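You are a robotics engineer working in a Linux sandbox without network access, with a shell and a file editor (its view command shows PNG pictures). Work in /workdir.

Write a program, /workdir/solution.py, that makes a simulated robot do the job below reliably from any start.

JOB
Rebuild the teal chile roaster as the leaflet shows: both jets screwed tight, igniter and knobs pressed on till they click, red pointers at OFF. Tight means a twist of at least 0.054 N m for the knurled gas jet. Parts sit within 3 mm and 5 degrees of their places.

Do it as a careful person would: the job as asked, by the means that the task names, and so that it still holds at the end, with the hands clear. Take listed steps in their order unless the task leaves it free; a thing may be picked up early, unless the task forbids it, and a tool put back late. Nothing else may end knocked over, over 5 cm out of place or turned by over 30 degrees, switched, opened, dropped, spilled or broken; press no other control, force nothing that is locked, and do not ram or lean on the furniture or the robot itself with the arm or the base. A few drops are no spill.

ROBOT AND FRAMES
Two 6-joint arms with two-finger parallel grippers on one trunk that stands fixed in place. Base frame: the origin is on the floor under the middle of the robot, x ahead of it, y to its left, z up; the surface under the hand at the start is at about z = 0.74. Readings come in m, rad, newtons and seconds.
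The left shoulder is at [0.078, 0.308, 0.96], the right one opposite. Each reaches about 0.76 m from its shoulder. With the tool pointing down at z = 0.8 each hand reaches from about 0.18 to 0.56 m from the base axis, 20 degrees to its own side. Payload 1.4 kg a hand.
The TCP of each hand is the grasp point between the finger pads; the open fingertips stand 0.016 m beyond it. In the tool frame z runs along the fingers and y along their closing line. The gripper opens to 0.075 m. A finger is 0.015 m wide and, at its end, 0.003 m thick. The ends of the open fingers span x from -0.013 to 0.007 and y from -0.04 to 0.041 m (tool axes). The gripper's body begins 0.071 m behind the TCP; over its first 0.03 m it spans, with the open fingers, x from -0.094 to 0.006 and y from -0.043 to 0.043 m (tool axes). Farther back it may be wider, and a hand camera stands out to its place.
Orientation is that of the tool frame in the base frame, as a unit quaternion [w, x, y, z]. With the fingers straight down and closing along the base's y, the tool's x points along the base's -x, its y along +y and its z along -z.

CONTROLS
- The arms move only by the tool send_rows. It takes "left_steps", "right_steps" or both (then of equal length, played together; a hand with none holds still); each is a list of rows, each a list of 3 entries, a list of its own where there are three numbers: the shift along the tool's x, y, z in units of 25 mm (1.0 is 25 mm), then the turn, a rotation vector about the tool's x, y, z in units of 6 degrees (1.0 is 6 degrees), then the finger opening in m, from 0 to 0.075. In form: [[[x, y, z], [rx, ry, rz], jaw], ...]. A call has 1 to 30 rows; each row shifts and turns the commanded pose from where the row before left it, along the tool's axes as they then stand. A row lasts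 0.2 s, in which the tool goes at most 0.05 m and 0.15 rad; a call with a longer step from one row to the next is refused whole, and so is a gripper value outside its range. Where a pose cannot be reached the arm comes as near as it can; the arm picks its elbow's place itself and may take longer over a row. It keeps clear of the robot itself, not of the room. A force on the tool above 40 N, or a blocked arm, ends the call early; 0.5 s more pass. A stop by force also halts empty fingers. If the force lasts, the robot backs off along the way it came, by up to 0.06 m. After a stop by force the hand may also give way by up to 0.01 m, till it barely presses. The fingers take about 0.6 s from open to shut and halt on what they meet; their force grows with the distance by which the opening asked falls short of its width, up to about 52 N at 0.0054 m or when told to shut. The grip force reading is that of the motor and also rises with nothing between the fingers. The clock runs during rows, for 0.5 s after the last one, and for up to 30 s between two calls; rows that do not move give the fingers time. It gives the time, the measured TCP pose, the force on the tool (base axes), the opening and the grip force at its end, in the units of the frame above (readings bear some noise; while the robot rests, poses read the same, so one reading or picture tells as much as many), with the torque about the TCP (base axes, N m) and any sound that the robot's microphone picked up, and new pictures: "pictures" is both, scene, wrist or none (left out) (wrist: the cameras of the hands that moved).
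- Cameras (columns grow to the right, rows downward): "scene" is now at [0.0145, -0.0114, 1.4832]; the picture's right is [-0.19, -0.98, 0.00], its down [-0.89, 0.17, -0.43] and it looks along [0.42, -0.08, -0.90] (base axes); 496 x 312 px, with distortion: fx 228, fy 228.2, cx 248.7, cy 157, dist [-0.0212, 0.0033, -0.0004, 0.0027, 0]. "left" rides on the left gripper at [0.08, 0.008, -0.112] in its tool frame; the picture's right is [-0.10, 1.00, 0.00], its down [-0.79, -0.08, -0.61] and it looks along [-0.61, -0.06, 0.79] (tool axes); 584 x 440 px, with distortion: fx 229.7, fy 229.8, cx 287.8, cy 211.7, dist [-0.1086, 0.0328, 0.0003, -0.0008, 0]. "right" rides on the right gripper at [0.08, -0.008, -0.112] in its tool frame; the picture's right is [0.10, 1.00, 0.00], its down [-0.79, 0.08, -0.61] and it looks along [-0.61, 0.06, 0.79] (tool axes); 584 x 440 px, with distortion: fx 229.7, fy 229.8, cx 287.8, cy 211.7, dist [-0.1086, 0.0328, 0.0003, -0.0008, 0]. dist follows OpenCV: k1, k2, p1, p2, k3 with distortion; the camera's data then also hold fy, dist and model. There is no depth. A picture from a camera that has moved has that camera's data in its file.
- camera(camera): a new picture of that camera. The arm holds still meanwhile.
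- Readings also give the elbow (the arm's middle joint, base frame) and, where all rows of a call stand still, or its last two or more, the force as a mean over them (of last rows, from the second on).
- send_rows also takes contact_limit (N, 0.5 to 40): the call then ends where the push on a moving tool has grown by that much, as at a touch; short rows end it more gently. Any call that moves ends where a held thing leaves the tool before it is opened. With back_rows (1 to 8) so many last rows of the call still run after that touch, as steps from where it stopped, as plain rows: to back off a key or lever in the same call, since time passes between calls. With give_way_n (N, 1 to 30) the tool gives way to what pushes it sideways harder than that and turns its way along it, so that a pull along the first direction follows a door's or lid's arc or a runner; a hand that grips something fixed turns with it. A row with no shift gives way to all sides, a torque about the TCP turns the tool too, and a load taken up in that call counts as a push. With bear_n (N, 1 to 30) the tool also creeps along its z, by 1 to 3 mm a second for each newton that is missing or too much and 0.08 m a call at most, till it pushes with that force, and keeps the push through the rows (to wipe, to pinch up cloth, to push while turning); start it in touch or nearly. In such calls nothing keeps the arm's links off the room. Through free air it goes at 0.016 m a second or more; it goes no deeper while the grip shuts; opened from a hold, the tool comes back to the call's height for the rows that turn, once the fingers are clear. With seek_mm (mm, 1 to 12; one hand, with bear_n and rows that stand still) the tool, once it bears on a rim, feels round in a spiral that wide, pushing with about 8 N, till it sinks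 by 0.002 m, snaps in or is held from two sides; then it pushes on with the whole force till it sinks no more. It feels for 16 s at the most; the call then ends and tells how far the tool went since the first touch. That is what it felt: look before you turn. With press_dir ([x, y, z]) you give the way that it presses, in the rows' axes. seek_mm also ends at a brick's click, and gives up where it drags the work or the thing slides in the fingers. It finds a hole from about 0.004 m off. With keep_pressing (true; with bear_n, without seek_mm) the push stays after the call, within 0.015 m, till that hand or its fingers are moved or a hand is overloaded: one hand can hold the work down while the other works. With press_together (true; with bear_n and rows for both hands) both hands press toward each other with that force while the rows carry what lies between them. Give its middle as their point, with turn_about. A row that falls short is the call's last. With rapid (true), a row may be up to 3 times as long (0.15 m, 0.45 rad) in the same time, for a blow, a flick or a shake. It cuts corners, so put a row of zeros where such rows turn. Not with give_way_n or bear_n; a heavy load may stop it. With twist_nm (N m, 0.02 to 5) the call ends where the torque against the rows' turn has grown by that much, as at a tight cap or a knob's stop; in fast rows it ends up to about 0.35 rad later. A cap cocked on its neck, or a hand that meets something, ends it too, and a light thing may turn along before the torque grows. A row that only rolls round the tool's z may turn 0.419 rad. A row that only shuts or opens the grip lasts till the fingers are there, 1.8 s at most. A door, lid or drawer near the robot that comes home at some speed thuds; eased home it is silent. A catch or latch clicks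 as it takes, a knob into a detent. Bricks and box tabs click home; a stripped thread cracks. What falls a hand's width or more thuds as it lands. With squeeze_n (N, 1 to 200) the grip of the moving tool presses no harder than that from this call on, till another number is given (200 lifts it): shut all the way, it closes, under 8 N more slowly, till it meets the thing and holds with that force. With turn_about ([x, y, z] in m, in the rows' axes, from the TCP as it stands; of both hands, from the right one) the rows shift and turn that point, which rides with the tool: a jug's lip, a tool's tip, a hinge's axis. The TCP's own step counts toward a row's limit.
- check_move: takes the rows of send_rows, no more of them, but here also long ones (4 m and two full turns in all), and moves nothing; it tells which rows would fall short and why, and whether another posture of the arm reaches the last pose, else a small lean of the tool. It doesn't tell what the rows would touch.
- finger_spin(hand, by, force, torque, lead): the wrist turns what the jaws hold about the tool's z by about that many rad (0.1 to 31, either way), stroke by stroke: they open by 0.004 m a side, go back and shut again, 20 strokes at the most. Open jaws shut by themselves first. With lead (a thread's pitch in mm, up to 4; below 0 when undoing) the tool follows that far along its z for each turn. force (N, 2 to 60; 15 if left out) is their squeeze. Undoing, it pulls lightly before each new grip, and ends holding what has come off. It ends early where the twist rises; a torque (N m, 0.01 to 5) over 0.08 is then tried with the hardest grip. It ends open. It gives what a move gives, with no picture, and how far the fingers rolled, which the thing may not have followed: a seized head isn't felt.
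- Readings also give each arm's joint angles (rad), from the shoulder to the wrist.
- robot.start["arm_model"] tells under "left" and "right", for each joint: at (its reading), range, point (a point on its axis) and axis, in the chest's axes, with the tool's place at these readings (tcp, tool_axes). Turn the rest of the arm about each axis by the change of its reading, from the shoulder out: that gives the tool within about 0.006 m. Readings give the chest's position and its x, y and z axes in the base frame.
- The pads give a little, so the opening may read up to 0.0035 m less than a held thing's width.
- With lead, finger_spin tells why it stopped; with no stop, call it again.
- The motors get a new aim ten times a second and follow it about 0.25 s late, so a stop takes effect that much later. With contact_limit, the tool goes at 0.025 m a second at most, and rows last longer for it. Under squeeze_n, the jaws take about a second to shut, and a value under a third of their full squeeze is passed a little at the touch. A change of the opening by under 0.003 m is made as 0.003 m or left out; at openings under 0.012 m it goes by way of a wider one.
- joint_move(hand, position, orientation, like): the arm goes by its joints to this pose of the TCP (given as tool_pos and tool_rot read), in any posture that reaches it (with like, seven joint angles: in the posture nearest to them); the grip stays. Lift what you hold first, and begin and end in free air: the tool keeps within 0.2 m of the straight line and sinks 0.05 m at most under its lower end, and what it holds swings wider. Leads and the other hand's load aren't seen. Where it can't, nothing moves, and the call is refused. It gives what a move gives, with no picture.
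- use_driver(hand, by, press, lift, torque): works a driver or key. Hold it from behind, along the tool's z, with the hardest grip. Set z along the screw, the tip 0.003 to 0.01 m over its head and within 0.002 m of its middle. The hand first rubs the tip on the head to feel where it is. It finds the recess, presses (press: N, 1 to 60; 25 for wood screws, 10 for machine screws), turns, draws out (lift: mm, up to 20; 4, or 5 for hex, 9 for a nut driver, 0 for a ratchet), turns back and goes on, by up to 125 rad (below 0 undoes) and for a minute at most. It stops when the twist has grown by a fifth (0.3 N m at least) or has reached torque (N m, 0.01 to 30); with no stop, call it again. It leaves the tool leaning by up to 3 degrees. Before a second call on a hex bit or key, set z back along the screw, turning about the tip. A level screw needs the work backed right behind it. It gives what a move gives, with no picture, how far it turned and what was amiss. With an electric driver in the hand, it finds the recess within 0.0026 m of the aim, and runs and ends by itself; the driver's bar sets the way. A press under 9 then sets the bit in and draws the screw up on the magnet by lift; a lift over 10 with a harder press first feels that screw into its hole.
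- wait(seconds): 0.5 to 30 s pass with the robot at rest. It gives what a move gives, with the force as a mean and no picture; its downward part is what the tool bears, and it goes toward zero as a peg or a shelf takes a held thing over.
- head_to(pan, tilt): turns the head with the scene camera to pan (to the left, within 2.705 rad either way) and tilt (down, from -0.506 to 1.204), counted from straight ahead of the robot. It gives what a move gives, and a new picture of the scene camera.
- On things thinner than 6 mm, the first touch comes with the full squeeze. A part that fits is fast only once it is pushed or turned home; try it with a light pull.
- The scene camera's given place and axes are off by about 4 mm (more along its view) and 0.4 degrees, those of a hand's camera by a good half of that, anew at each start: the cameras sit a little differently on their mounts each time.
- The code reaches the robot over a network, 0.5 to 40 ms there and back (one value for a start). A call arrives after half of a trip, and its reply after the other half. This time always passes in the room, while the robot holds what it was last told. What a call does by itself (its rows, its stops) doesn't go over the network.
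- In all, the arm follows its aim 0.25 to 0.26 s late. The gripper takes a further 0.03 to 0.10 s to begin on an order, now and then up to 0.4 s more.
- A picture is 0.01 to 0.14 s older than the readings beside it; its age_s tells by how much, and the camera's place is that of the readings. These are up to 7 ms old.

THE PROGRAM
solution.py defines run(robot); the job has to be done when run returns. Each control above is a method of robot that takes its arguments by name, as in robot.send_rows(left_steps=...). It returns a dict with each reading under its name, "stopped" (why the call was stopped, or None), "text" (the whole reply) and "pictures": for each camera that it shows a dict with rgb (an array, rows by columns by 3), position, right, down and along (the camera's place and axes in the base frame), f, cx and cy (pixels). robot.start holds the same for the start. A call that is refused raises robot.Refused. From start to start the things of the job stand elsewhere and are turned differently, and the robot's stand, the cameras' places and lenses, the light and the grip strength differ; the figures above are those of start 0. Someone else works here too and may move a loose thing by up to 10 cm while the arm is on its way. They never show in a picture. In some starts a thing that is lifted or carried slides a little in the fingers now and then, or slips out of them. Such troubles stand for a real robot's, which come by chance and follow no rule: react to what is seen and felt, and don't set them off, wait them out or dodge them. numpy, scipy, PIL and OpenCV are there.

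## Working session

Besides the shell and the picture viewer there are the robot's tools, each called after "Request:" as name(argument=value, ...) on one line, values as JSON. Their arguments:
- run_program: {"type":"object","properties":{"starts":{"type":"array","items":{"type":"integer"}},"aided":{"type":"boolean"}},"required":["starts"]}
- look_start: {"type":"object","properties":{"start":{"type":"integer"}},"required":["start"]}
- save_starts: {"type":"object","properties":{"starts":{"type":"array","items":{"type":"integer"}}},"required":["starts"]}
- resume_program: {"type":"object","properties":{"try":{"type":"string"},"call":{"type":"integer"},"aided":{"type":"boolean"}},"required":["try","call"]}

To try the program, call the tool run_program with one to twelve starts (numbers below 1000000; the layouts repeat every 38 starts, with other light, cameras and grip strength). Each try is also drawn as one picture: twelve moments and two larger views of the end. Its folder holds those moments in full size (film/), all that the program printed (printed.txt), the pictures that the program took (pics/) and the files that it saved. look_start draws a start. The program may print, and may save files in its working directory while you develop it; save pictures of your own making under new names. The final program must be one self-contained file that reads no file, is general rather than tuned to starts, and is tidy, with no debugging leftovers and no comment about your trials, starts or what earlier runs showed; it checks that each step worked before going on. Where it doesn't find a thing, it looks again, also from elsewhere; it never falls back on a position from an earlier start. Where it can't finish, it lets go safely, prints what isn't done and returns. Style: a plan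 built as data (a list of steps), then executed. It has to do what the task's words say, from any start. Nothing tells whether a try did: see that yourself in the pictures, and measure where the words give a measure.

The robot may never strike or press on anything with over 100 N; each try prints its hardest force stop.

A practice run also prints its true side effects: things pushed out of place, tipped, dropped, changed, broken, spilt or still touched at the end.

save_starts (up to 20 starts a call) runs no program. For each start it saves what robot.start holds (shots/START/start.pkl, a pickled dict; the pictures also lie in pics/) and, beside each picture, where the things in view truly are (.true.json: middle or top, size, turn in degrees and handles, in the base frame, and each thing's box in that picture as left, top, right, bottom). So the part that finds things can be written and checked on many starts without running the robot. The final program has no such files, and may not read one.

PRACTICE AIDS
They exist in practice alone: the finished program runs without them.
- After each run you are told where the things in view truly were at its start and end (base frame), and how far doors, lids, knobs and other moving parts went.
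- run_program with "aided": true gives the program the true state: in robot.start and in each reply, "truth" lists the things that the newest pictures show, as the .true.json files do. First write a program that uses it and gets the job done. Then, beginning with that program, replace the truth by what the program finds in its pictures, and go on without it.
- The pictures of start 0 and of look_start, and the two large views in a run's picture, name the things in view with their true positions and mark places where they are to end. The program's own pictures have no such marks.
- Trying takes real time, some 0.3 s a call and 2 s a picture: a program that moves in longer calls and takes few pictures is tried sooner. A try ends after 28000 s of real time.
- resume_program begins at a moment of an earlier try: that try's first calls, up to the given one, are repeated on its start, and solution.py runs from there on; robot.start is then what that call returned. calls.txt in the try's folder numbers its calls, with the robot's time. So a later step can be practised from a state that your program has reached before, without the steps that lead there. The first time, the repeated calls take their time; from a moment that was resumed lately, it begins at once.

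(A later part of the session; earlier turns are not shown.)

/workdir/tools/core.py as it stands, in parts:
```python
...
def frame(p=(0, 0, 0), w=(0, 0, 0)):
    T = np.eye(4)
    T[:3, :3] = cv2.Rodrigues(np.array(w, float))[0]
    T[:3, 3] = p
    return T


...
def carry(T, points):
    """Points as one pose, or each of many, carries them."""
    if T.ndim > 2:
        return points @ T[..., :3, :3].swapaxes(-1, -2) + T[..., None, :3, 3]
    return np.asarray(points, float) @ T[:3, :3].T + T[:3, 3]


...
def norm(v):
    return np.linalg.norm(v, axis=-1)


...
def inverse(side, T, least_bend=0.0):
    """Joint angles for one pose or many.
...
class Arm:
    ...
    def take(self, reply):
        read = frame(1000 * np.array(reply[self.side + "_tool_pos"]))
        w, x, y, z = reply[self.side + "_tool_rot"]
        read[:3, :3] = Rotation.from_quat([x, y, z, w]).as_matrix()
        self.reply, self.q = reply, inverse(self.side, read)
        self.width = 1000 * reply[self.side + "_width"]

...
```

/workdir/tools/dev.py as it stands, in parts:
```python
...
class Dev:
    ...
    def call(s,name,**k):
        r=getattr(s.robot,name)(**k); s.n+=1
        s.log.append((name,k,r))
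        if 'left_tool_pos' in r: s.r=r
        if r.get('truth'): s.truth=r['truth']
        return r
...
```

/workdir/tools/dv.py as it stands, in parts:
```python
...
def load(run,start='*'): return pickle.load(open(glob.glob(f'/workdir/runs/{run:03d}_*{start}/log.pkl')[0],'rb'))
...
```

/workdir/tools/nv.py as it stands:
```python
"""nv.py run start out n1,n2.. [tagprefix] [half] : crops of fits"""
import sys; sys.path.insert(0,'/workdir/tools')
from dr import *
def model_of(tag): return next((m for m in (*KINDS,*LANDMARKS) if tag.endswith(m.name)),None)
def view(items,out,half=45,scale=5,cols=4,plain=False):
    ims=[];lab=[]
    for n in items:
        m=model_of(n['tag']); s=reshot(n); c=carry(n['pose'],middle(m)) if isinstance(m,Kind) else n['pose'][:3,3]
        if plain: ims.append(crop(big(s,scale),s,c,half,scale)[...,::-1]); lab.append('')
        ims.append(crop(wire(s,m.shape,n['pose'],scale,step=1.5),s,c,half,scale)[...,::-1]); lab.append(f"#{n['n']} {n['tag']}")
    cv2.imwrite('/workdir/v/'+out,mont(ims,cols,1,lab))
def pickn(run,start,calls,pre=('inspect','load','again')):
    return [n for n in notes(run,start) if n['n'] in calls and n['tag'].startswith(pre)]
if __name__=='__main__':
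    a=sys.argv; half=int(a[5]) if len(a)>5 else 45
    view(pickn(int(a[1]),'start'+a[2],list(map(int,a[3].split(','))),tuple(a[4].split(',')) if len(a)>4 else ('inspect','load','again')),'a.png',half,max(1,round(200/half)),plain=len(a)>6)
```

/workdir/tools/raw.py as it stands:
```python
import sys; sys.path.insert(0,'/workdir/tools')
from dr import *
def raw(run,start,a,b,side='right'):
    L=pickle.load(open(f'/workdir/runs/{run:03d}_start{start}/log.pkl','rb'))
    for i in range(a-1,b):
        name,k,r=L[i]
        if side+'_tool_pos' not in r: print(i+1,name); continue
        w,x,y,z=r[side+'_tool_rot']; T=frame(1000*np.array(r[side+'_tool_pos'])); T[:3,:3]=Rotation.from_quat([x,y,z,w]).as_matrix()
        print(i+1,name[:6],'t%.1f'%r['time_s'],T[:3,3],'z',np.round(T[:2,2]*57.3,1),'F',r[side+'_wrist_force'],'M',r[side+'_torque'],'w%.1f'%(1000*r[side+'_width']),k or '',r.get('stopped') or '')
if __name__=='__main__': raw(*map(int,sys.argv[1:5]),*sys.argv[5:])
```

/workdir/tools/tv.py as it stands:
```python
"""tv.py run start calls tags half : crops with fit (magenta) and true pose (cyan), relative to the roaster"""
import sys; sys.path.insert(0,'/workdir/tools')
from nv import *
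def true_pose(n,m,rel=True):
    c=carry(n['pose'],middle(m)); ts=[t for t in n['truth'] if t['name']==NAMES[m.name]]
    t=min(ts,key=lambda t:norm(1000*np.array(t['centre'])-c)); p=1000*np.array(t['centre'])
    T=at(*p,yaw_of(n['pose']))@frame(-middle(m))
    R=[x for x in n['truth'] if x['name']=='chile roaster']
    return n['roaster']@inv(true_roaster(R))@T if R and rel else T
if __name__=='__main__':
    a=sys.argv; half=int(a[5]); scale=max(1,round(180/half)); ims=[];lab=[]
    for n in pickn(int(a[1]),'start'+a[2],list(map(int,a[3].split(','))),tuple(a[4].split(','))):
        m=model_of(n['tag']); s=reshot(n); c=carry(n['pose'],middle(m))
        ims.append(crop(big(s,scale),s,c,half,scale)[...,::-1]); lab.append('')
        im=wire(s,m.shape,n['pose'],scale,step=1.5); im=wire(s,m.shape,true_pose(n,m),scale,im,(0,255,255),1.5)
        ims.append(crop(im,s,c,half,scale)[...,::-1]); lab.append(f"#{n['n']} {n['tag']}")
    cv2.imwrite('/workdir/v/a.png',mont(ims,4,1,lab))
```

View /workdir/v/a.png

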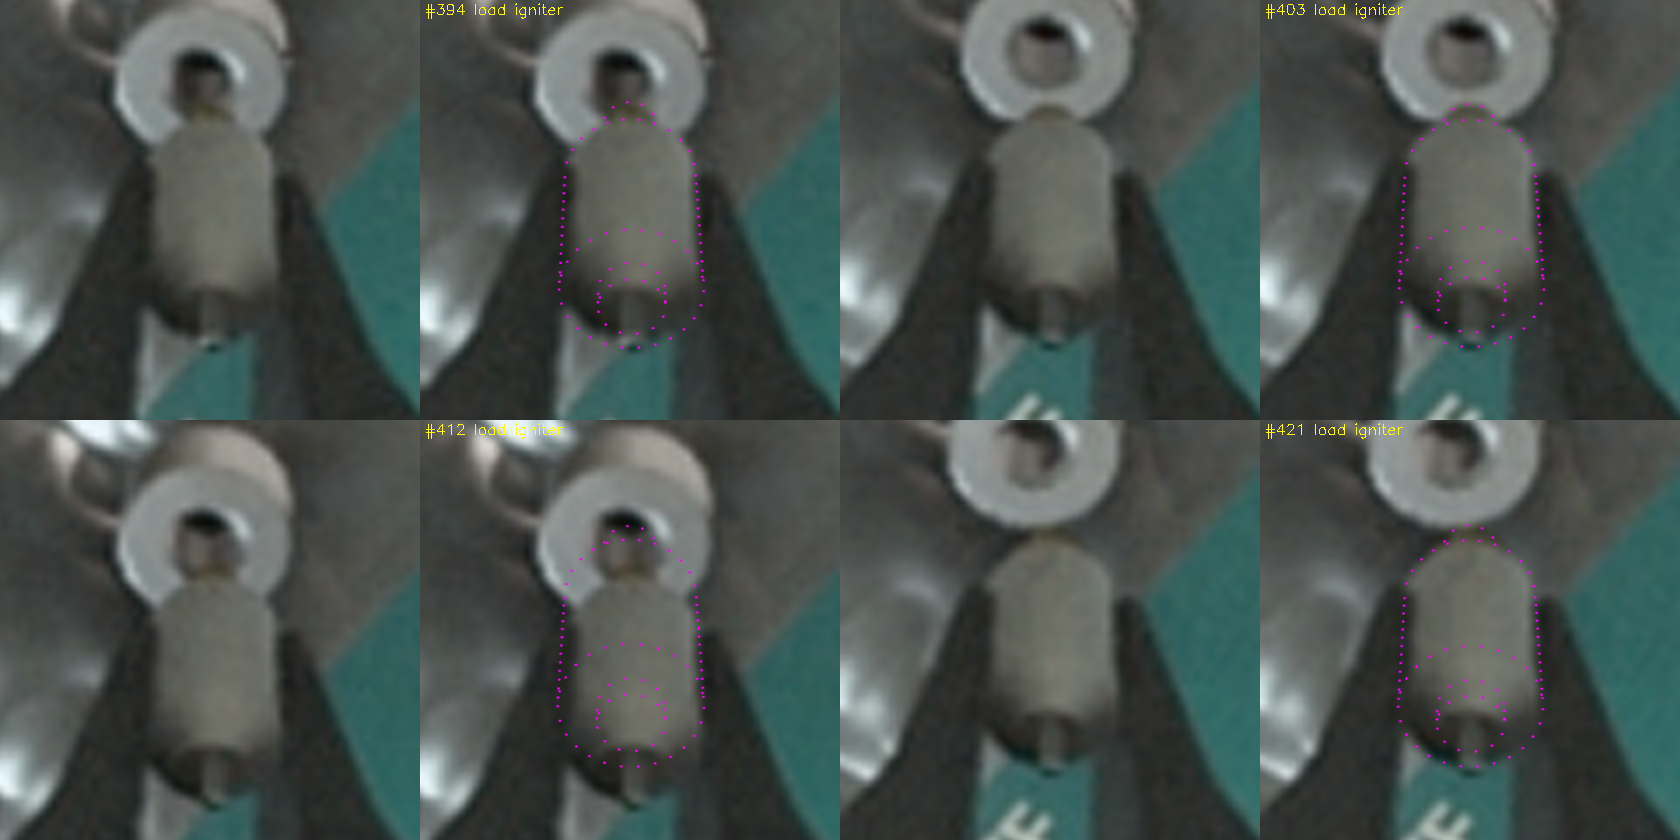

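```bash
cd /workdir; python tools/lg.py 44 19 2 673 765 | grep -E "load|lowered|gripped|again|route|TROUBLE" | sed -E 's/(load|again) ([a-z ]*) \([^)]*\)/\1/' | cut -c1-170 | head -30;  python tools/lg.py 44 19 2 1042 1110 | grep -E "load|lowered|gripped|again|route|station|TROUBLE" | sed -E 's/(load|again) ([a-z ]*) \([^)]*\)/\1/' | cut -c1-170 | head -24; python tools/raw.py 44 19 1054 1075 left
```

```text
#673 route 9.59 left (581.0 304.5 746.0 | yaw 0.0 tilt 0.0) (577.1 304.5 766.2 | yaw 0.0 tilt 25.0)
#676 again s0.82 n89 | err [-1.5 2.4 -0.1] tilt 0
#681 gripped 42.80 42.60 (0.5 -0.0 0.9 | -0.1 0.1 0.2)
#683 TROUBLE the left arm stopped: stopped in row 4 (left hand): the held thing left the tool; the commanded pose is now the measured one
#689 again s0.81 n77 | err [0.4 3.2 0.2] tilt 0 dyaw 1.1
#689 route 9.38 left (575.2 321.3 746.0 | yaw -0.1 tilt 0.0) (571.3 321.3 766.2 | yaw -0.1 tilt 25.0)
#692 again s0.09 n91 | err [54.3 48.2 -0. ] tilt 0
#692 TROUBLE the small flame cover is not where it was
#697 again s0.95 n87 | err [-0.3 2.8 0.1] tilt 0 dyaw -1.1
#697 route 0.00 left (518.1 282.0 746.0 | yaw -0.0 tilt 0.0) (517.7 280.5 765.0 | yaw -63.4 tilt 0.0)
#700 again s0.82 n89 | err [ 0.1 2.9 -0.2] tilt 0
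#705 gripped 42.40 42.60 (0.5 0.7 1.5 | 0.1 0.0 0.2)
#709 load s0.79 n28 (-3.5 -0.3 -0.6 | -0.2 0.9 0.1) | err [-1.5 -3.1 1.5] rel [-0.4 -4.1 1.5] true [ 0.5 -0.1 61. ] tilt 1
#716 lowered (0.6 -0.8 7.4 | -0.3 -0.4 0.1) 7.43 w42.2 bend 1.24
#719 load s0.95 n29 (-0.4 -0.2 0.0 | -0.2 -0.8 0.1) | err [-1.7 -3. 1.6] rel [-0.6 -4. 1.6] true [ 1.1 3.9 63. ] tilt 1
#726 lowered (-0.4 -1.5 7.6 | -0.2 -0.3 0.1) 7.64 w42.2 bend 1.22
#729 load s0.91 n29 (-0.3 -0.0 0.0 | -0.1 -0.8 0.0) | err [-1.8 -3.2 2.4] rel [-0.7 -4.3 2.4] true [ 1.3 5.9 61. ] tilt 0
#736 lowered (0.6 1.5 7.3 | -0.0 -0.2 -0.1) 7.26 w42.2 bend 1.22
#739 load s0.87 n29 (-0.3 -0.1 0.1 | -0.1 -1.1 0.1) | err [-2.5 -4.5 1.4] rel [-1.6 -5.4 1.4] true [ 3.2 4.6 62. ] tilt 1
#745 lowered (2.6 -1.4 7.5 | -0.0 -0.4 -0.0) 7.47 w42.2 bend 1.18
#748 load s0.95 n29 (-0.2 0.0 0.1 | -0.0 -0.7 -0.0) | err [-2.4 -3.7 1.8] rel [-1.3 -4.6 1.8] true [ 2.1 3.7 62. ] tilt 2
#753 lowered (-1.0 0.4 7.2 | -0.5 -0.4 0.0) 7.22 w42.2 bend 1.20
#756 load s0.92 n29 (-0.2 -0.0 0.0 | -0.0 -0.5 0.0) | err [-2.3 -3.9 1.8] rel [-1.3 -4.9 1.8] true [ 1.3 5.9 59. ] tilt 3
#760 lowered (0.6 -0.6 6.9 | -0.5 -0.3 0.0) 6.93 w42.2 bend 1.18
#763 load s0.89 n30 (-0.1 -0.0 0.0 | -0.0 -0.5 0.0) | err [-2.4 -4.3 1.1] rel [-1.5 -5.3 1.1] true [ 2.3 5.7 63. ] tilt 3
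#1042 route 11.98 left (477.5 233.9 746.0 | yaw 150.9 tilt 0.0) (477.4 236.5 766.2 | yaw 90.9 tilt 5.0)
#1045 again s0.82 n129 | err [-0.4 2. -0.1] tilt 0 dyaw -1.2
#1052 gripped 37.40 38.60 (0.3 0.6 0.0 | 0.2 0.0 0.0)
#1053 station 10.89 True (217.2 -26.4 803.0 | yaw 7.4 tilt 0.0)
#1056 load s0.77 n126 (0.2 -0.1 -0.8 | -1.0 -0.5 0.4) | err [-4.7 2. 3.6] rel [-2.8 0.3 3.6] true [-137. -58.5 26. ] tilt 1 dyaw -0.4
#1064 lowered (-0.4 -0.9 11.1 | -0.3 -0.2 -0.1) 11.08 w37.4 bend 1.18
#1067 load s0.75 n127 (0.2 0.1 -0.4 | -0.2 -0.3 0.0) | err [-3.9 1.3 4.5] rel [-2.2 -0.5 4.5] true [-136.4 -54.6 26. ] tilt 0 dyaw 0.3
#1073 lowered (1.6 -3.2 16.3 | -0.4 -0.3 -0.2) 16.29 w37.4 bend 1.15
#1076 load s0.73 n126 (0.2 0.1 -0.5 | 0.0 -0.2 0.1) | err [-4.4 1.5 4.4] rel [-2.5 -0.3 4.4] true [-137.4 -54.4 25. ] tilt 1 dyaw -0.0
#1082 lowered (1.2 0.0 12.4 | -0.6 -0.2 -0.1) 12.40 w37.4 bend 1.17
#1085 load s0.74 n126 (0.1 0.1 -0.3 | -0.4 -0.6 0.0) | err [-3.9 2.3 5.2] rel [-2. 0.4 5.2] true [-137.5 -55.4 24. ] tilt 1 dyaw 0.0
#1092 lowered (1.1 -0.2 14.7 | -0.3 0.2 0.1) 14.74 w37.4 bend 1.15
#1095 load s0.73 n126 (0.1 0.0 -0.3 | -0.2 -0.5 0.2) | err [-4.5 2. 5.3] rel [-2.5 0.2 5.3] true [-136.5 -55.6 24. ] tilt 1 dyaw 0.2
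#1099 lowered (-0.4 -0.4 14.1 | -0.2 -0.5 -0.2) 14.11 w37.4 bend 1.14
#1102 load s0.71 n125 (0.0 0.0 -0.0 | -0.3 -0.3 0.3) | err [-4.9 2.1 5.1] rel [-3. 0.2 5.1] true [-136.5 -55.6 23. ] tilt 2 dyaw 0.2
#1108 lowered (0.2 -2.5 17.0 | -0.7 -0.4 -0.1) 16.98 w37.4 bend 1.12
1054 send_r t1959.8 [226.4 -26.1 854.5] z [-4.9  4.6] F [0.4, -0.6, 1.3] M [0.01, 0.05, 0.03] w37.6  
1055 send_r t1962.3 [225.4 -24.3 849.4] z [-5.2  5.1] F [-0.5, 0.1, -1.1] M [-0.04, 0.01, -0.04] w37.6  
1056 camera
1057 send_r t1965.0 [224.4 -21.8 840.3] z [-6.   5.5] F [0.6, -1.7, -0.7] M [0.0, -0.02, -0.02] w37.6  
1058 send_r t1967.2 [226.1 -20.9 841.3] z [-6.2  5.3] F [-0.1, 1.1, -0.5] M [0.0, -0.05, 0.02] w37.6  
1059 send_r t1969.3 [225.2 -20.3 841.1] z [-6.1  5.4] F [0.3, 0.8, -1.6] M [0.0, -0.02, 0.03] w37.4  
1060 send_r t1971.5 [225.3 -21.7 841.9] z [-6.1  5.4] F [2.2, -2.4, -0.2] M [0.03, 0.03, -0.04] w37.6  
1061 send_r t1973.6 [225.2 -20.8 838.1] z [-5.9  5.4] F [-0.5, 0.8, -0.4] M [0.0, -0.01, 0.03] w37.6  
1062 send_r t1975.8 [224.9 -21.6 835.5] z [-6.1  5.3] F [-0.5, 0.3, 0.0] M [0.01, -0.02, -0.02] w37.6  
1063 send_r t1977.9 [225.3 -21.6 835.2] z [-6.1  5.3] F [-0.4, 0.5, -0.1] M [0.0, -0.07, -0.02] w37.6  
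1064 send_r t1980.1 [225.  -22.4 834.1] z [-5.8  5.1] F [-4.2, 6.2, 4.4] M [-0.11, -0.22, -0.07] w37.4  
1065 send_r t1981.2 [224.5 -20.3 843.6] z [-6.2  5.7] F [1.3, -1.4, -1.5] M [-0.01, 0.0, -0.04] w37.4  
1066 send_r t1983.8 [226.9 -20.9 849.9] z [-6.1  5.3] F [-3.2, 3.3, -0.2] M [0.0, -0.02, 0.02] w37.4  
1067 camera
1068 send_r t1986.5 [224.7 -23.9 840.3] z [-6.6  5.4] F [0.4, 0.1, -0.2] M [0.0, 0.01, -0.04] w37.4  
1069 send_r t1988.6 [225.9 -23.6 842.1] z [-6.4  5.6] F [-0.9, 1.2, -0.5] M [-0.03, -0.02, 0.01] w37.4  
1070 send_r t1990.8 [225.3 -23.7 840.4] z [-6.6  5.6] F [2.5, -2.9, 0.4] M [0.04, 0.02, -0.05] w37.4  
1071 send_r t1992.9 [227.5 -23.2 841.1] z [-6.3  5.4] F [0.7, -0.8, 0.3] M [0.0, 0.04, 0.03] w37.4  
1072 send_r t1995.1 [227.  -23.9 839.6] z [-6.2  5.3] F [1.3, -0.6, 1.3] M [0.01, 0.04, 0.01] w37.4  
1073 send_r t1997.2 [227.4 -24.4 839.1] z [-6.2  5.1] F [0.1, -1.3, 4.8] M [0.03, -0.02, -0.04] w37.4  
1074 send_r t1998.3 [226.1 -21.6 843.2] z [-6.6  5.8] F [-1.6, 2.7, -2.3] M [-0.01, -0.06, 0.05] w37.4  
1075 send_r t2000.9 [224.6 -21.3 848.5] z [-6.6  5.5] F [-1.0, 1.9, -1.2] M [0.0, 0.05, 0.0] w37.4  
```

```bash
cd /workdir; python tools/nv.py 44 19 709,719 load 70 1; grep -h "load small flame cover" runs/04*/log.txt runs/03[89]*/log.txt | sed -E 's/(load|again) ([a-z ]*) \([^)]*\)/\1/' | cut -c1-150 | head -40
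```

```text
#586 t1061 load s0.81 n32 (-0.4 -0.2 -0.2 | -0.1 0.6 0.0) | err [-2.6  1.   1.9] rel [-0.1  0.3  1.9] true [-2.8  2.  60. ] tilt 1
#569 t996 load s0.85 n33 (0.2 0.1 -0.1 | 0.1 0.5 0.0) | err [-1.6  2.3  1.4] rel [-2.   0.5  1.4] true [ 2.8  0.8 62. ] tilt 1
#658 t1197 load s0.92 n63 (-0.8 -0.0 0.5 | 0.2 -2.6 0.1) | err [0.5 2.9 3.1] rel [0.7 0.3 3.1] true [-1.5 -1.6 58. ] tilt 1
#709 t1277 load s0.79 n28 (-3.5 -0.3 -0.6 | -0.2 0.9 0.1) | err [-1.5 -3.1  1.5] rel [-0.4 -4.1  1.5] true [ 0.5 -0.1 61. ] tilt 1
#719 t1296 load s0.95 n29 (-0.4 -0.2 0.0 | -0.2 -0.8 0.1) | err [-1.7 -3.   1.6] rel [-0.6 -4.   1.6] true [ 1.1  3.9 63. ] tilt 1
#729 t1316 load s0.91 n29 (-0.3 -0.0 0.0 | -0.1 -0.8 0.0) | err [-1.8 -3.2  2.4] rel [-0.7 -4.3  2.4] true [ 1.3  5.9 61. ] tilt 0
#739 t1335 load s0.87 n29 (-0.3 -0.1 0.1 | -0.1 -1.1 0.1) | err [-2.5 -4.5  1.4] rel [-1.6 -5.4  1.4] true [ 3.2  4.6 62. ] tilt 1
#748 t1352 load s0.95 n29 (-0.2 0.0 0.1 | -0.0 -0.7 -0.0) | err [-2.4 -3.7  1.8] rel [-1.3 -4.6  1.8] true [ 2.1  3.7 62. ] tilt 2
#756 t1367 load s0.92 n29 (-0.2 -0.0 0.0 | -0.0 -0.5 0.0) | err [-2.3 -3.9  1.8] rel [-1.3 -4.9  1.8] true [ 1.3  5.9 59. ] tilt 3
#763 t1380 load s0.89 n30 (-0.1 -0.0 0.0 | -0.0 -0.5 0.0) | err [-2.4 -4.3  1.1] rel [-1.5 -5.3  1.1] true [ 2.3  5.7 63. ] tilt 3
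#552 t980 load s0.71 n46 (-6.0 -0.2 -1.2 | -0.2 -0.9 -0.0) | err [-2.7 -2.2  1.1] rel [-3.4 -2.4  1.1] true [-1.9 -2.6 63. ] tilt 1
#561 t997 load s0.64 n38 (5.0 0.1 0.6 | 0.1 -1.3 -0.1) | err [ 1.8 -1.1  0.8] rel [ 0.9 -0.5  0.8] true [ 4.3  2.5 64. ] tilt 2
#562 t995 load s0.92 n50 (-0.4 0.0 0.4 | 0.3 -3.1 -0.2) | err [-0.6 -0.4  0.3] rel [-0.8 -0.1  0.3] true [ 2.4 -0.9 63. ] tilt 1
#417 t746 load s0.87 n42 (-4.5 -0.0 -1.0 | -0.2 -1.0 -0.0) | err [-2.7  2.1  1.3] rel [-3.4 -2.1  1.3] true [-0.4 -1.4 62. ] tilt 1
#274 t525 load s0.91 n33 (-1.0 -0.0 -0.2 | -0.2 0.3 -0.0) | err [ 0.3 -0.6  1. ] rel [-0.3 -1.3  1. ] true [ 1.2  2.  59. ] tilt 1
#261 t478 load s0.86 n29 (-4.1 -0.1 -0.5 | -0.3 0.9 -0.0) | err [-1.5 -0.5  2. ] rel [-3.1 -2.8  2. ] true [ 1.4  0.4 64. ] tilt 1
#266 t490 load s0.72 n29 (-0.6 -0.2 0.1 | -0.3 -0.8 0.1) | err [-2.3 -0.5  1.1] rel [-3.8 -2.7  1.1] true [ 4.5  2.2 62. ] tilt 1
#213 t393 load s0.91 n51 (-0.5 0.3 0.3 | 0.2 -1.6 -0.2) | err [-4.6  2.   1.1] rel [-2.7  0.3  1.1] true [ 2.6 -1.  59. ] tilt 1
#221 t412 load s0.94 n49 (-0.1 0.1 0.3 | 0.4 -0.8 -0.3) | err [-3.9  2.8  1.2] rel [-2.1  1.1  1.2] true [ 2.5 -0.1 60. ] tilt 3
#229 t432 load s0.90 n49 (-0.3 -0.1 0.3 | 0.0 0.0 -0.0) | err [-3.6  2.   1. ] rel [-1.7  0.4  1. ] true [ 2.6 -1.  63. ] tilt 3
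#443 t862 load s1.00 n35 (-1.0 -0.0 0.3 | 0.2 -2.6 -0.1) | err [1.3 4.1 0.8] rel [-0.6 -3.   0.8] true [ 2.3  6.  61. ] tilt 1
#265 t489 load s0.84 n50 (0.5 0.2 0.5 | 0.1 -1.0 -0.1) | err [-2.   3.2  2.5] rel [-1.8  2.9  2.5] true [ 1.8 -5.  59. ] tilt 1
#273 t508 load s0.90 n49 (-0.2 -0.0 0.3 | 0.0 -0.4 -0.0) | err [-1.5  3.5  2.1] rel [-1.5  3.1  2.1] true [ 1.7 -4.  61. ] tilt 2
#281 t528 load s0.96 n49 (-0.1 0.0 0.3 | -0.2 -0.2 0.1) | err [-1.   3.1  2.3] rel [-1.   2.7  2.3] true [ 0.8 -5.1 61. ] tilt 2
#264 t486 load s0.73 n34 (-0.3 0.3 0.0 | 0.2 -0.3 0.0) | err [2.1 2.8 1.8] rel [ 1.7 -0.4  1.8] true [-0.7 -1.6 61. ] tilt 1
#276 t501 load s0.96 n48 (-0.5 0.0 0.3 | 0.2 -2.4 -0.2) | err [-3.3  1.9  1.7] rel [-2.3  2.   1.7] true [ 1.6 -1.6 61. ] tilt 1
#301 t535 load s0.95 n67 (0.3 0.3 0.7 | 0.6 -2.1 -0.4) | err [-0.8  1.3  1.8] rel [-2.6  0.5  1.8] true [ 2.8  1.6 58. ] tilt 1
#252 t487 load s0.84 n30 (-0.6 0.2 -0.2 | 0.2 0.8 -0.0) | err [-1.   1.2  1.5] rel [ 0.6 -0.6  1.5] true [-1.8  2.4 60. ] tilt 0
```

View /workdir/v/a.png

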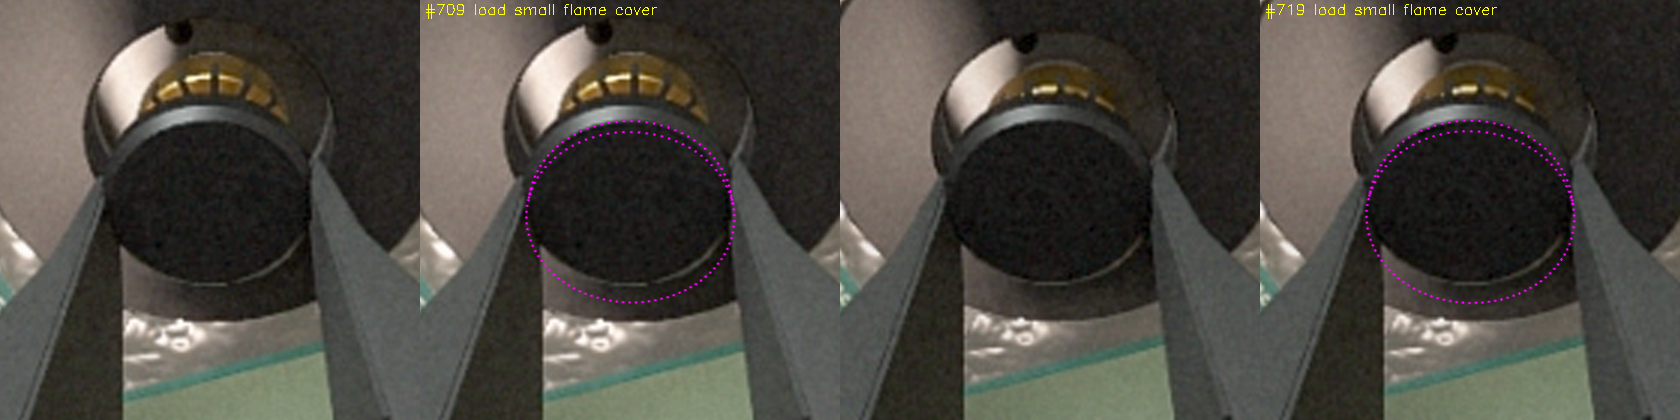

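```bash
cd /workdir; cat tools/t_load.py; grep -h "load igniter" runs/04*/log.txt runs/03[5-9]*/log.txt | sed -E 's/(load|again) ([a-z ]*) \([^)]*\)/\1/; s/\| err [^r]*rel/rel/; s/true.*tilt/tilt/' | cut -c1-120 | awk 'NR%2==1' | head -50; grep -h "again igniter" runs/04*/log.txt runs/03[5-9]*/log.txt | sed -E 's/.* (s[01]\.[0-9]+) .*tilt ([0-9]+)/\1:\2/' | tr '\n' ' '
```

```text
"""in-hand fit bias: error (away from camera, left, up) of a refit from the logged pose"""
import sys; sys.path.insert(0,'/workdir/tools')
from tv import *
runs=eval(sys.argv[1]); names=sys.argv[2:]
rows={}
for r in runs:
  for f in sorted(glob.glob(f'/workdir/runs/{r:03d}_start*/notes.pkl')):
    cnt={}
    for n in pickle.load(open(f,'rb')):
        if not n['tag'].startswith('load'): continue
        m=model_of(n['tag'])
        if names and not any(x in m.name for x in names): continue
        cnt[m]=cnt.get(m,0)+1
        if cnt[m]>2: continue
        s=reshot(n); T=true_pose(n,m); hand=s.bodies[0][1]
        if norm((T-n['pose'])[:3,3])>9: continue
        held=inv(hand)@T; lever=np.eye(6); lever[:3,3:]=np.cross(np.eye(3),(held-PADS)[:3,3]).T; lever=np.kron(np.eye(2),hand[:3,:3])@lever
        doubt=lever@np.diag(np.r_[2,0.7,1.2,np.radians([1.5,3,2])]**2)@lever.T
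        fit=fit_edges(s,m,T,doubt,(9,6,4,3,2,2))
        e=carry(fit.pose,middle(m))-carry(T,middle(m)); a=(T-s.pose)[:2,3]; a/=norm(a)
        e0=carry(n['pose'],middle(m))-carry(T,middle(m))
        rows.setdefault(m.name,[]).append([e[:2]@a,a[0]*e[1]-a[1]*e[0],e[2],fit.score,e0[:2]@a,a[0]*e0[1]-a[1]*e0[0],e0[2]])
for k,v in rows.items():
    v=np.array(v); print(k.ljust(18),len(v),'new',np.median(v[:,:3],0),'+-',v[:,:3].std(0),'s%.2f'%np.median(v[:,3]),'logged',np.median(v[:,4:],0),'+-',v[:,4:].std(0))
#389 t683 load s0.59 n20 (0.8 -0.2 0.4 | 0.1 -1.3 0.0) rel [-2.6  0.1  0.8] tilt 1
#409 t722 load s0.47 n19 (-0.6 0.1 -0.2 | -0.0 0.3 0.0) rel [-2.3  0.3  1.7] tilt 2
#411 t724 load s0.81 n59 (1.0 1.2 0.0 | 0.7 -0.1 -1.1) | err [0.5 0.4 0.3] tilt 88
#439 t779 load s0.36 n46 (2.9 -0.4 0.7 | 0.2 -0.2 -0.4) rel [ 1.4 -2.6 -0.9] tilt 1
#459 t818 load s0.46 n46 (0.1 -0.0 0.2 | 0.0 -0.3 -0.1) rel [ 1.9 -2.6 -1.2] tilt 2
#480 t859 load s0.42 n46 (-0.0 0.0 0.2 | -0.0 -0.3 0.1) rel [ 2.4 -2.2  0. ] tilt 2
#403 t703 load s0.43 n20 (-0.4 0.1 -0.1 | -0.1 -0.8 0.0) rel [-0.4 -1.6  2.5] tilt 0
#421 t737 load s0.67 n21 (-3.4 0.6 -0.7 | -0.1 -0.5 0.3) rel [-0.3 -1.8  1.6] tilt 1
#436 t765 load s0.43 n21 (-0.7 0.0 -0.1 | 0.0 -0.7 0.0) rel [ 0.1 -1.6  1.7] tilt 1
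#455 t802 load s0.46 n44 (2.0 -0.3 0.7 | -0.3 -0.8 -0.2) rel [ 1.7 -4.6  1.2] tilt 2
#472 t834 load s0.48 n45 (-0.1 -0.1 0.1 | 0.1 -1.0 0.0) rel [ 2.  -4.5  1.2] tilt 4
#491 t871 load s0.61 n39 (0.7 -0.0 0.3 | -0.1 -0.7 -0.0) rel [ 1.8 -4.2  0.6] tilt 4
#513 t916 load s0.73 n22 (-3.0 0.6 -0.7 | 0.1 -0.5 0.4) rel [-1.7  0.4  1.4] tilt 5
#567 t1013 load s0.32 n32 (-3.2 1.7 0.2 | 0.1 0.1 -0.0) rel [-0.5  0.7  1.3] tilt 1
#606 t1089 load s0.57 n22 (0.3 -0.0 -0.1 | -0.1 1.2 0.0) rel [-2.4 -0.9  6.2] tilt 1
#495 t898 load s0.51 n48 (0.8 -0.4 -4.4 | 0.4 -0.8 -1.0) rel [ 2.6 -7.3  0.8] tilt 2
#407 t731 load s0.70 n40 (-1.4 0.3 -0.4 | 0.0 1.1 0.0) | err [ 1.2 -4.3  0.5] tilt 91
#462 t843 load s0.57 n23 (-1.0 0.1 -0.3 | -0.2 0.7 0.0) rel [4.1 2.4 6.7] tilt 1
#378 t704 load s0.49 n50 (0.3 0.3 -0.0 | 0.0 0.6 1.2) | err [-0.2 -3.2  0. ] tilt 91
s0.54:0 s0.55:0 s0.54:0 s0.43:0 s0.80:0 s0.49:0 s0.90:0 s0.72:90 s0.85:90 s0.68:90 s0.77:90 s0.15:90 s0.72:90 s0.67:90 s1.00:0 s0.58:0 s0.66:0 s0.96:0 s1.00:0 s0.40:0 s0.41:0 s0.36:0 s0.37:0 s0.83:90 s0.75:90 s0.72:90 s0.89:90 s0.37:0 s0.46:0 #377 t675 again igniter (273.3 52.2 805.3 | yaw -12.6 tilt 90.0) s0.11 n52  s0.35:0 s0.58:0 s0.74:0 s0.77:0 s0.65:90 s0.76:90 s0.68:90 s0.67:90 s0.57:90 s0.83:90 s0.90:90 s0.58:90 s0.76:90 s0.86:90 s0.79:90 s0.48:90 s0.63:90 s0.32:90 s0.80:90 s0.15:90 s0.70:90 s0.78:90 s0.53:0 s0.80:0 s0.97:90 s0.78:90 s0.85:90 s0.83:90 s0.61:90 s0.75:90 s0.74:90 s0.59:90 s0.53:90 s0.95:90 s0.97:90 s0.26:90 #414 t759 again igniter (543.7 -307.1 746.0 | yaw 37.3 tilt 90.0) s0.08 n46  s0.75:90 s0.15:90 s0.73:90 s0.60:90 s0.48:0 s0.87:0 s0.58:0 s0.93:0 s0.31:0 s0.81:90 s1.00:90 s0.77:90 s0.79:90 s1.00:90 s0.80:90 s0.79:90 #1075 t2262 again igniter (694.0 -398.6 746.0 | yaw 149.5 tilt 90.0) s0.01 n33  s0.64:90 s0.61:90 s0.53:90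 s0.75:90 s0.77:90 s0.73:90 s0.76:90 s1.00:0 s0.83:0 s0.88:0 s0.96:0 s0.34:0 s0.46:0 s0.40:0 s1.00:0 s0.91:0 s1.00:0 s0.88:0 s0.35:0 s0.17:0 s0.86:0 s0.55:0 s0.85:0 s0.89:0 s0.74:0 s0.90:0 s0.62:0 s0.68:0 s0.93:0 s0.78:0 s0.65:0 s0.63:0 s0.44:0 s0.77:0 s0.87:0 s0.65:0 s0.90:0 s0.81:0 s0.64:0 s0.60:0 s0.43:0 s0.71:90 s0.78:90 s0.70:90 s0.64:90 s0.70:90 s0.83:90 s0.78:90 s0.64:90 s0.69:90 s0.93:90 s0.79:90 s0.75:90 s0.91:90 s0.72:90 s0.94:90 s0.75:90 s0.82:90 s1.00:90 s0.78:90 s0.87:90 s0.78:90 s0.80:90 s1.00:90 s0.72:90 s0.83:90 s0.74:90 s0.68:90 s0.71:90 s0.79:90 s0.68:90 s0.76:90 s0.65:90 s0.58:90 s0.83:90 s0.81:90 s0.79:90 s0.72:90 s0.72:90 s0.43:0 s0.40:0 s0.55:0 s0.89:0 s0.81:0 s0.84:0 s0.49:0 s0.96:0 s0.76:0 s0.81:0 s0.75:0 s0.67:0 s0.67:0 s0.73:90 s0.72:90 s0.54:90 s0.83:90 s0.73:90 s0.73:90 s0.53:90 s0.84:90 s0.73:90 s0.70:90 s0.67:90 s0.81:90 s0.64:90 s0.50:0 s0.25:0 s0.62:90 s0.83:90 s0.62:90 s0.88:90 s0.76:90 s0.79:90 s0.81:90 s0.82:90 s0.85:90 s0.72:90 s0.76:90 s0.86:90 s0.68:90 s0.75:90 s0.77:90 s0.84:90 s0.71:90 s0.80:90 s0.88:90 s0.72:90 s0.87:90 s0.73:90 s0.62:90 s0.51:90 s0.67:90 s0.82:90 s0.80:90 s0.83:90 s0.65:90 s0.58:90 s0.84:90 s0.61:90 s0.65:90 s0.57:90 s0.55:90 s0.83:90 s0.56:90 
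```

```bash
cd /workdir; python tools/lg.py 44 15 2 470 492 | cut -c1-170; python tools/raw.py 44 15 484 490 left; python tools/lg.py 44 15 2 634 660 | cut -c1-250; python tools/lg.py 44 21 2 583 592 | cut -c1-350
```

```text
##### 044_start15
#472 sight roaster s0.96 n225 (-0.5 0.9 -0.9 | -0.5 0.1 -0.2) 3.81 | err (-2.2 0.1 0.0 | 0.0 0.0 0.1)
#472 sight board s0.89 n90 (1.1 0.1 0.8 | -0.1 -0.3 -0.1) 2.18 
#472 inspect burner body (345.3 -9.3 799.7 | yaw -8.9 tilt 0.9) s0.89 n189 | err [-1.6 1. -0.8] rel [ 0.6 0.9 -0.8] true [-1.5 0.2 0.5] tilt 0 dyaw 0.1
#472 confirm [-1. 0.8 -0.3] 0.90 0.08
#472 verdict True True [-1.4 0.2 0.5] 0
#472 ===== seat_part set on the large flame ring real 705 cpu 25
#472 route 18.42 left (685.1 371.5 746.0 | yaw 0.5 tilt 0.0) (665.9 328.4 767.4 | yaw -14.5 tilt 45.0)
#475 sight board s0.96 n360 (-0.5 0.3 -1.7 | 0.2 -0.2 0.1) 1.81 
#475 again large flame ring (683.1 372.2 745.7 | yaw 0.5 tilt 0.1) s0.93 n221 | err [-2.9 7.2 -0.3] tilt 0
#478 reached (0.7 -0.2 -0.2 | 0.1 -0.2 0.2)
#479 gripped 19.80 19.20 (0.3 -0.3 -0.6 | 0.0 -0.1 0.3)
#480 station 10.16 True (346.2 -10.2 824.0 | yaw -68.9 tilt 0.0)
#483 sight roaster s0.83 n166 (1.0 -2.4 0.9 | -0.9 0.1 -0.1) 7.23 | err (-2.3 0.2 0.0 | 0.0 0.0 0.1)
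#483 load large flame ring (344.3 -10.7 844.8 | yaw -70.2 tilt 0.6) s0.91 n292 (-0.9 -0.1 1.8 | 0.9 -0.2 0.8) | err [-0.7 0.4 0.8] rel [1.3 0.4 0.8] true [-3.3 -1.1 44. ]
#487 poised (1.1 0.2 10.0 | -0.0 0.1 0.1) [0. 0.] w19.8 bend 2.01
#491 REFUSED send_rows row 1 steps farther than a row can; nothing moved
#491 TROUBLE row 1 steps farther than a row can; nothing moved
484 send_r t864.2 [298.1 -12.7 859.9] z [  4.9 -41.2] F [0.1, 1.1, -3.5] M [0.02, 0.12, 0.0] w19.8  
485 send_r t866.3 [298.5 -13.6 860.1] z [  4.6 -41.1] F [0.2, -0.3, -3.5] M [-0.03, 0.15, -0.01] w19.8  
486 send_r t868.5 [299.  -13.2 861.2] z [  5.  -41.1] F [0.1, 0.6, -3.4] M [-0.04, 0.2, 0.0] w19.8  
487 send_r t870.6 [300.1 -13.8 860.3] z [  4.8 -41. ] F [0.8, -0.6, -3.6] M [0.01, 0.21, -0.03] w19.8  
488 send_r t872.7 [299.2 -15.  856.2] z [  4.8 -41.2] F [0.7, -0.8, -3.8] M [-0.01, 0.18, 0.02] w19.8  
489 send_r t874.9 [299.1 -14.8 853.1] z [  5.  -41.2] F [1.4, 0.3, -3.1] M [0.1, 0.13, 0.03] w19.8  
490 send_r t877.0 [299.4 -14.3 851.7] z [  5.1 -41. ] F [-1.9, 1.2, -3.0] M [0.02, 0.09, 0.05] w19.8  
##### 044_start15
#637 sight roaster s0.97 n290 (0.4 0.0 0.2 | -0.7 0.4 -0.2) 8.16 | err (-2.1 0.6 0.0 | 0.0 0.0 -0.1)
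#637 sight stand s0.91 n107 (-0.3 -2.1 1.6 | -0.3 -0.0 -0.1) 4.93 
#637 again pan support (266.1 -67.8 801.0 | yaw 34.5 tilt 0.3) s0.92 n77 | err [0.1 0.9 0.5] rel [2.3 0.3 0.5] true [-58.2 -57.4 0.5] tilt 0 dyaw -0.5
#641 reached (0.6 0.4 0.3 | 0.1 0.1 0.0)
#642 gripped 7.60 7.60 (1.0 -0.8 1.7 | 0.0 0.0 0.0)
#643 station 0.00 True (428.7 50.0 801.0 | yaw -144.1 tilt 0.0)
#646 sight roaster s0.91 n196 (-2.0 -1.2 0.2 | -0.4 0.4 -0.3) 5.91 | err (-2.1 0.9 0.0 | 0.0 0.0 -0.1)
#646 sight stand s0.95 n176 (1.3 0.6 -0.4 | 0.1 0.3 -0.1) 6.94 
#647 ** send_rows stopped in row 25 (left hand): the arm was blocked (arm near the other arm); the commanded pose is now the measured one
#647 TROUBLE the right arm stopped: stopped in row 25 (left hand): the arm was blocked (arm near the other arm); the commanded pose is now the measured one
#649 station 0.00 True (428.4 49.7 801.0 | yaw -144.2 tilt 0.0)
#653 sight roaster s0.93 n193 (-0.7 -0.8 -0.3 | -0.1 0.1 -0.1) 4.85 | err (-2.4 0.6 0.0 | 0.0 0.0 -0.2)
#653 sight stand s0.97 n174 (0.2 0.6 -0.2 | -0.0 0.4 -0.1) 4.43 
#654 ** send_rows right hand out of reach, approached as far as the arm can: row 24 (row 24: the arm would meet the other arm; short by 0.019 m and 0.087 rad)
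#657 sight roaster s0.71 n244 (-0.2 -0.2 -2.1 | -0.1 -0.2 0.0) 3.41 | err (-2.6 0.5 0.0 | 0.0 0.0 -0.2)
#657 sight board s0.84 n151 (-1.2 1.4 1.4 | 0.2 0.2 -0.0) 5.35 
#657 load pan support (425.8 51.8 822.1 | yaw -144.3 tilt 0.8) s0.97 n33 (2.4 -0.0 -1.3 | -0.0 0.9 0.0) | err [-2.6 2.1 0.6] rel [-0.4 1.9 0.6] true [56.2 57.9 21.5] tilt 1 dyaw -0.3
##### 044_start21
#583 reached (-0.2 -0.3 -0.3 | -0.0 0.0 0.2)
#584 gripped 7.50 7.60 (-0.3 -0.6 -0.3 | 0.1 0.0 0.2)
#585 station 33.00 False (290.3 17.6 801.0 | yaw -54.6 tilt 0.0)
#588 sight roaster s0.85 n268 (-0.1 -1.2 -0.4 | 0.4 0.0 -0.0) 2.90 | err (0.8 -0.4 0.0 | 0.0 0.0 0.4)
#588 sight board s0.99 n157 (0.9 -1.5 0.5 | 0.1 0.0 -0.0) 3.26 
#589 ** send_rows left hand out of reach, approached as far as the arm can: row 22 (row 22: the arm would meet the other arm; short by 0.013 m and 0.052 rad)
#592 sight roaster s0.89 n230 (-1.2 0.6 -2.3 | 0.5 0.8 -0.3) 7.12 | err (0.7 -0.6 0.0 | 0.0 0.0 0.5)
#592 load pan support (289.4 13.0 827.2 | yaw -54.2 tilt 1.0) s0.91 n41 (-1.5 0.0 0.5 | -0.0 0.1 -0.0) | err [ 0.9 -0. 0.9] rel [0.5 1.1 0.9] true [-58.5 53.4 26.5] tilt 1 dyaw -0.2
```

```bash
cd /workdir; cat > /tmp/sk.py <<'EOF'
import sys; sys.path.insert(0,'/workdir/tools')
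from dr import *
import re
def pose(r,side):
    w,x,y,z=r[side+'_tool_rot']; T=frame(1000*np.array(r[side+'_tool_pos'])); T[:3,:3]=Rotation.from_quat([x,y,z,w]).as_matrix(); return T
def skel(r,side):
    T=pose(r,side); q=inverse(side,T); F=frame(SHOULDER[side]); P=[]
    for link,axis,angle in zip(LINKS,AXES,q): F=F@frame((link,0,0),axis*angle); P.append(F[:3,3])
    a=np.linspace(0,1,12)[:,None]; seg=lambda p,q:p+(q-p)*a
    return dict(up=seg(P[1],P[2]),fore=seg(P[2],P[3]),link=seg(P[3],P[4]),hand=seg(P[4],carry(T,(-44,0,-70))),fing=seg(carry(T,(-44,0,-70)),T[:3,3]),cam=carry(T,[(80,0,-112)]))
for f in sorted(glob.glob('/workdir/runs/04[34]*/log.txt')):
    T=open(f).read(); L=pickle.load(open(f.replace('log.txt','log.pkl'),'rb'))
    bad={int(m[1]):m[2] for m in re.finditer(r'#(\d+) t\d+ +\*\* .*(meet the other|near the other)',T)}
    good=[int(m[1])-1 for m in re.finditer(r'#(\d+) t\d+ load (pan support|roasting screen)',T)]
    for n in sorted([*bad,*good]):
        if n not in bad and any(0<n-b<4 for b in bad): continue
        r=L[n-1][2]
        if 'left_tool_pos' not in r: continue
        A,B=skel(r,'left'),skel(r,'right'); d=sorted((norm(A[a][:,None]-B[b]).min(),a,b) for a in A for b in B)
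        if d[0][0]<175: print(f.split('/')[-2],n,bad.get(n,'ok').ljust(14),' '.join('%s-%s %.0f'%(a,b,x) for x,a,b in d[:4]))
EOF
python /tmp/sk.py | sort -k3,3 | cut -c1-130
```

```text
043_start9 101 meet the other fing-hand 125 fing-link 125 hand-link 127 fing-fore 127
043_start9 105 meet the other fing-hand 121 fing-link 121 hand-link 123 fing-fore 123
043_start9 107 meet the other fing-hand 121 fing-link 121 hand-link 123 fing-fore 123
043_start9 109 meet the other fing-hand 119 fing-link 119 fing-fore 120 hand-fore 120
043_start9 117 meet the other fing-hand 110 fing-link 110 fing-fore 112 hand-fore 112
043_start9 119 meet the other fing-hand 110 fing-link 110 fing-fore 111 hand-fore 112
043_start9 121 meet the other fing-hand 110 fing-link 110 fing-fore 112 hand-fore 112
043_start9 123 meet the other fing-hand 110 fing-link 110 fing-fore 112 hand-fore 113
043_start9 125 meet the other fing-hand 112 fing-link 112 fing-fore 116 hand-fore 116
043_start9 127 meet the other fing-hand 112 fing-link 113 fing-fore 118 hand-fore 118
043_start9 131 meet the other fing-hand 126 fing-link 126 hand-link 126 fing-fore 127
043_start9 133 meet the other fing-hand 123 fing-link 123 hand-link 123 fing-fore 124
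044_start15 616 meet the other fing-link 128 hand-link 128 fing-fore 130 hand-fore 130
044_start15 654 meet the other hand-fing 131 fing-fing 131 link-fing 143 hand-hand 145
044_start15 708 meet the other fing-hand 123 fing-fing 123 fing-link 143 hand-hand 145
044_start16 684 meet the other fing-hand 130 fing-fing 130 fing-link 144 hand-hand 144
044_start16 760 meet the other fing-hand 123 fing-link 123 hand-link 123 fing-fore 125
044_start19 795 meet the other hand-fore 141 hand-link 141 link-fore 141 link-link 141
044_start19 868 meet the other fing-fing 124 fing-hand 124 hand-hand 142 fing-link 143
044_start19 943 meet the other hand-fore 146 hand-link 146 link-fore 146 link-link 146
044_start21 589 meet the other fing-cam 113 fing-fing 117 fing-hand 125 hand-cam 129
044_start21 620 meet the other hand-fing 120 link-fing 121 link-hand 127 fore-fing 130
044_start21 655 meet the other fing-hand 115 fing-link 118 fing-fing 135 hand-link 140
044_start21 701 meet the other fing-cam 112 fing-fing 117 fing-hand 125 hand-cam 129
044_start8 591 meet the other fing-link 127 hand-link 127 fing-fore 129 hand-fore 129
044_start8 630 meet the other fing-fing 121 hand-fing 121 link-fing 145 hand-hand 145
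044_start15 647 near the other fing-fing 156 hand-fing 156 hand-hand 166 link-fing 166
044_start8 623 near the other fing-fing 140 hand-fing 140 link-fing 160 hand-hand 160
043_start14 193 ok             fing-cam 107 fing-fing 115 fing-hand 135 cam-cam 144
043_start25 116 ok             up-cam 169 cam-cam 192 fing-cam 248 up-fing 255
043_start25 224 ok             fing-fing 98 fing-cam 136 fing-hand 147 cam-cam 157
043_start28 186 ok             fing-fing 90 fing-cam 110 cam-cam 119 fing-hand 128
043_start36 194 ok             fing-cam 116 fing-fing 124 fing-hand 137 cam-cam 158
044_start16 601 ok             fing-cam 81 hand-cam 99 fing-fing 122 fing-hand 122
044_start16 641 ok             hand-fing 128 link-fing 132 fing-fing 141 link-hand 142
044_start16 724 ok             fing-cam 81 hand-cam 100 fing-hand 123 fing-fing 123
044_start16 961 ok             fing-fing 155 fing-hand 155 fing-link 183 hand-hand 203
044_start18 691 ok             fing-cam 81 hand-cam 107 fing-hand 145 fing-fing 145
044_start18 716 ok             hand-fing 131 link-fing 132 link-hand 136 fore-fing 139
044_start18 749 ok             fing-hand 116 fing-fing 116 fing-link 137 hand-hand 140
044_start18 786 ok             fing-cam 80 hand-cam 104 fing-hand 145 fing-fing 145
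044_start18 824 ok             fing-fing 128 fing-hand 128 fing-link 166 hand-hand 173
044_start18 993 ok             fing-hand 129 fing-link 129 hand-link 130 hand-hand 131
044_start19 1240 ok             fing-hand 133 fing-link 133 hand-hand 137 hand-link 137
044_start19 1307 ok             fing-hand 128 fing-link 128 hand-link 130 hand-hand 133
044_start19 827 ok             hand-fing 111 fing-fing 112 link-fing 132 hand-hand 136
044_start19 908 ok             fing-cam 104 hand-cam 132 fing-fing 142 fing-hand 146
044_start21 737 ok             fing-fing 104 fing-hand 106 fing-cam 132 fing-link 141
044_start21 906 ok             fing-hand 149 fing-fing 154 fing-link 160 fing-fore 205
044_start8 666 ok             fing-hand 108 fing-fing 108 fing-link 128 hand-hand 132
044_start8 715 ok             fing-cam 95 hand-cam 122 fing-fing 156 fing-hand 160
044_start8 751 ok             fing-hand 122 fing-fing 124 fing-link 143 hand-hand 154
044_start8 879 ok             fing-hand 158 fing-link 161 fing-fing 162 hand-hand 163
```

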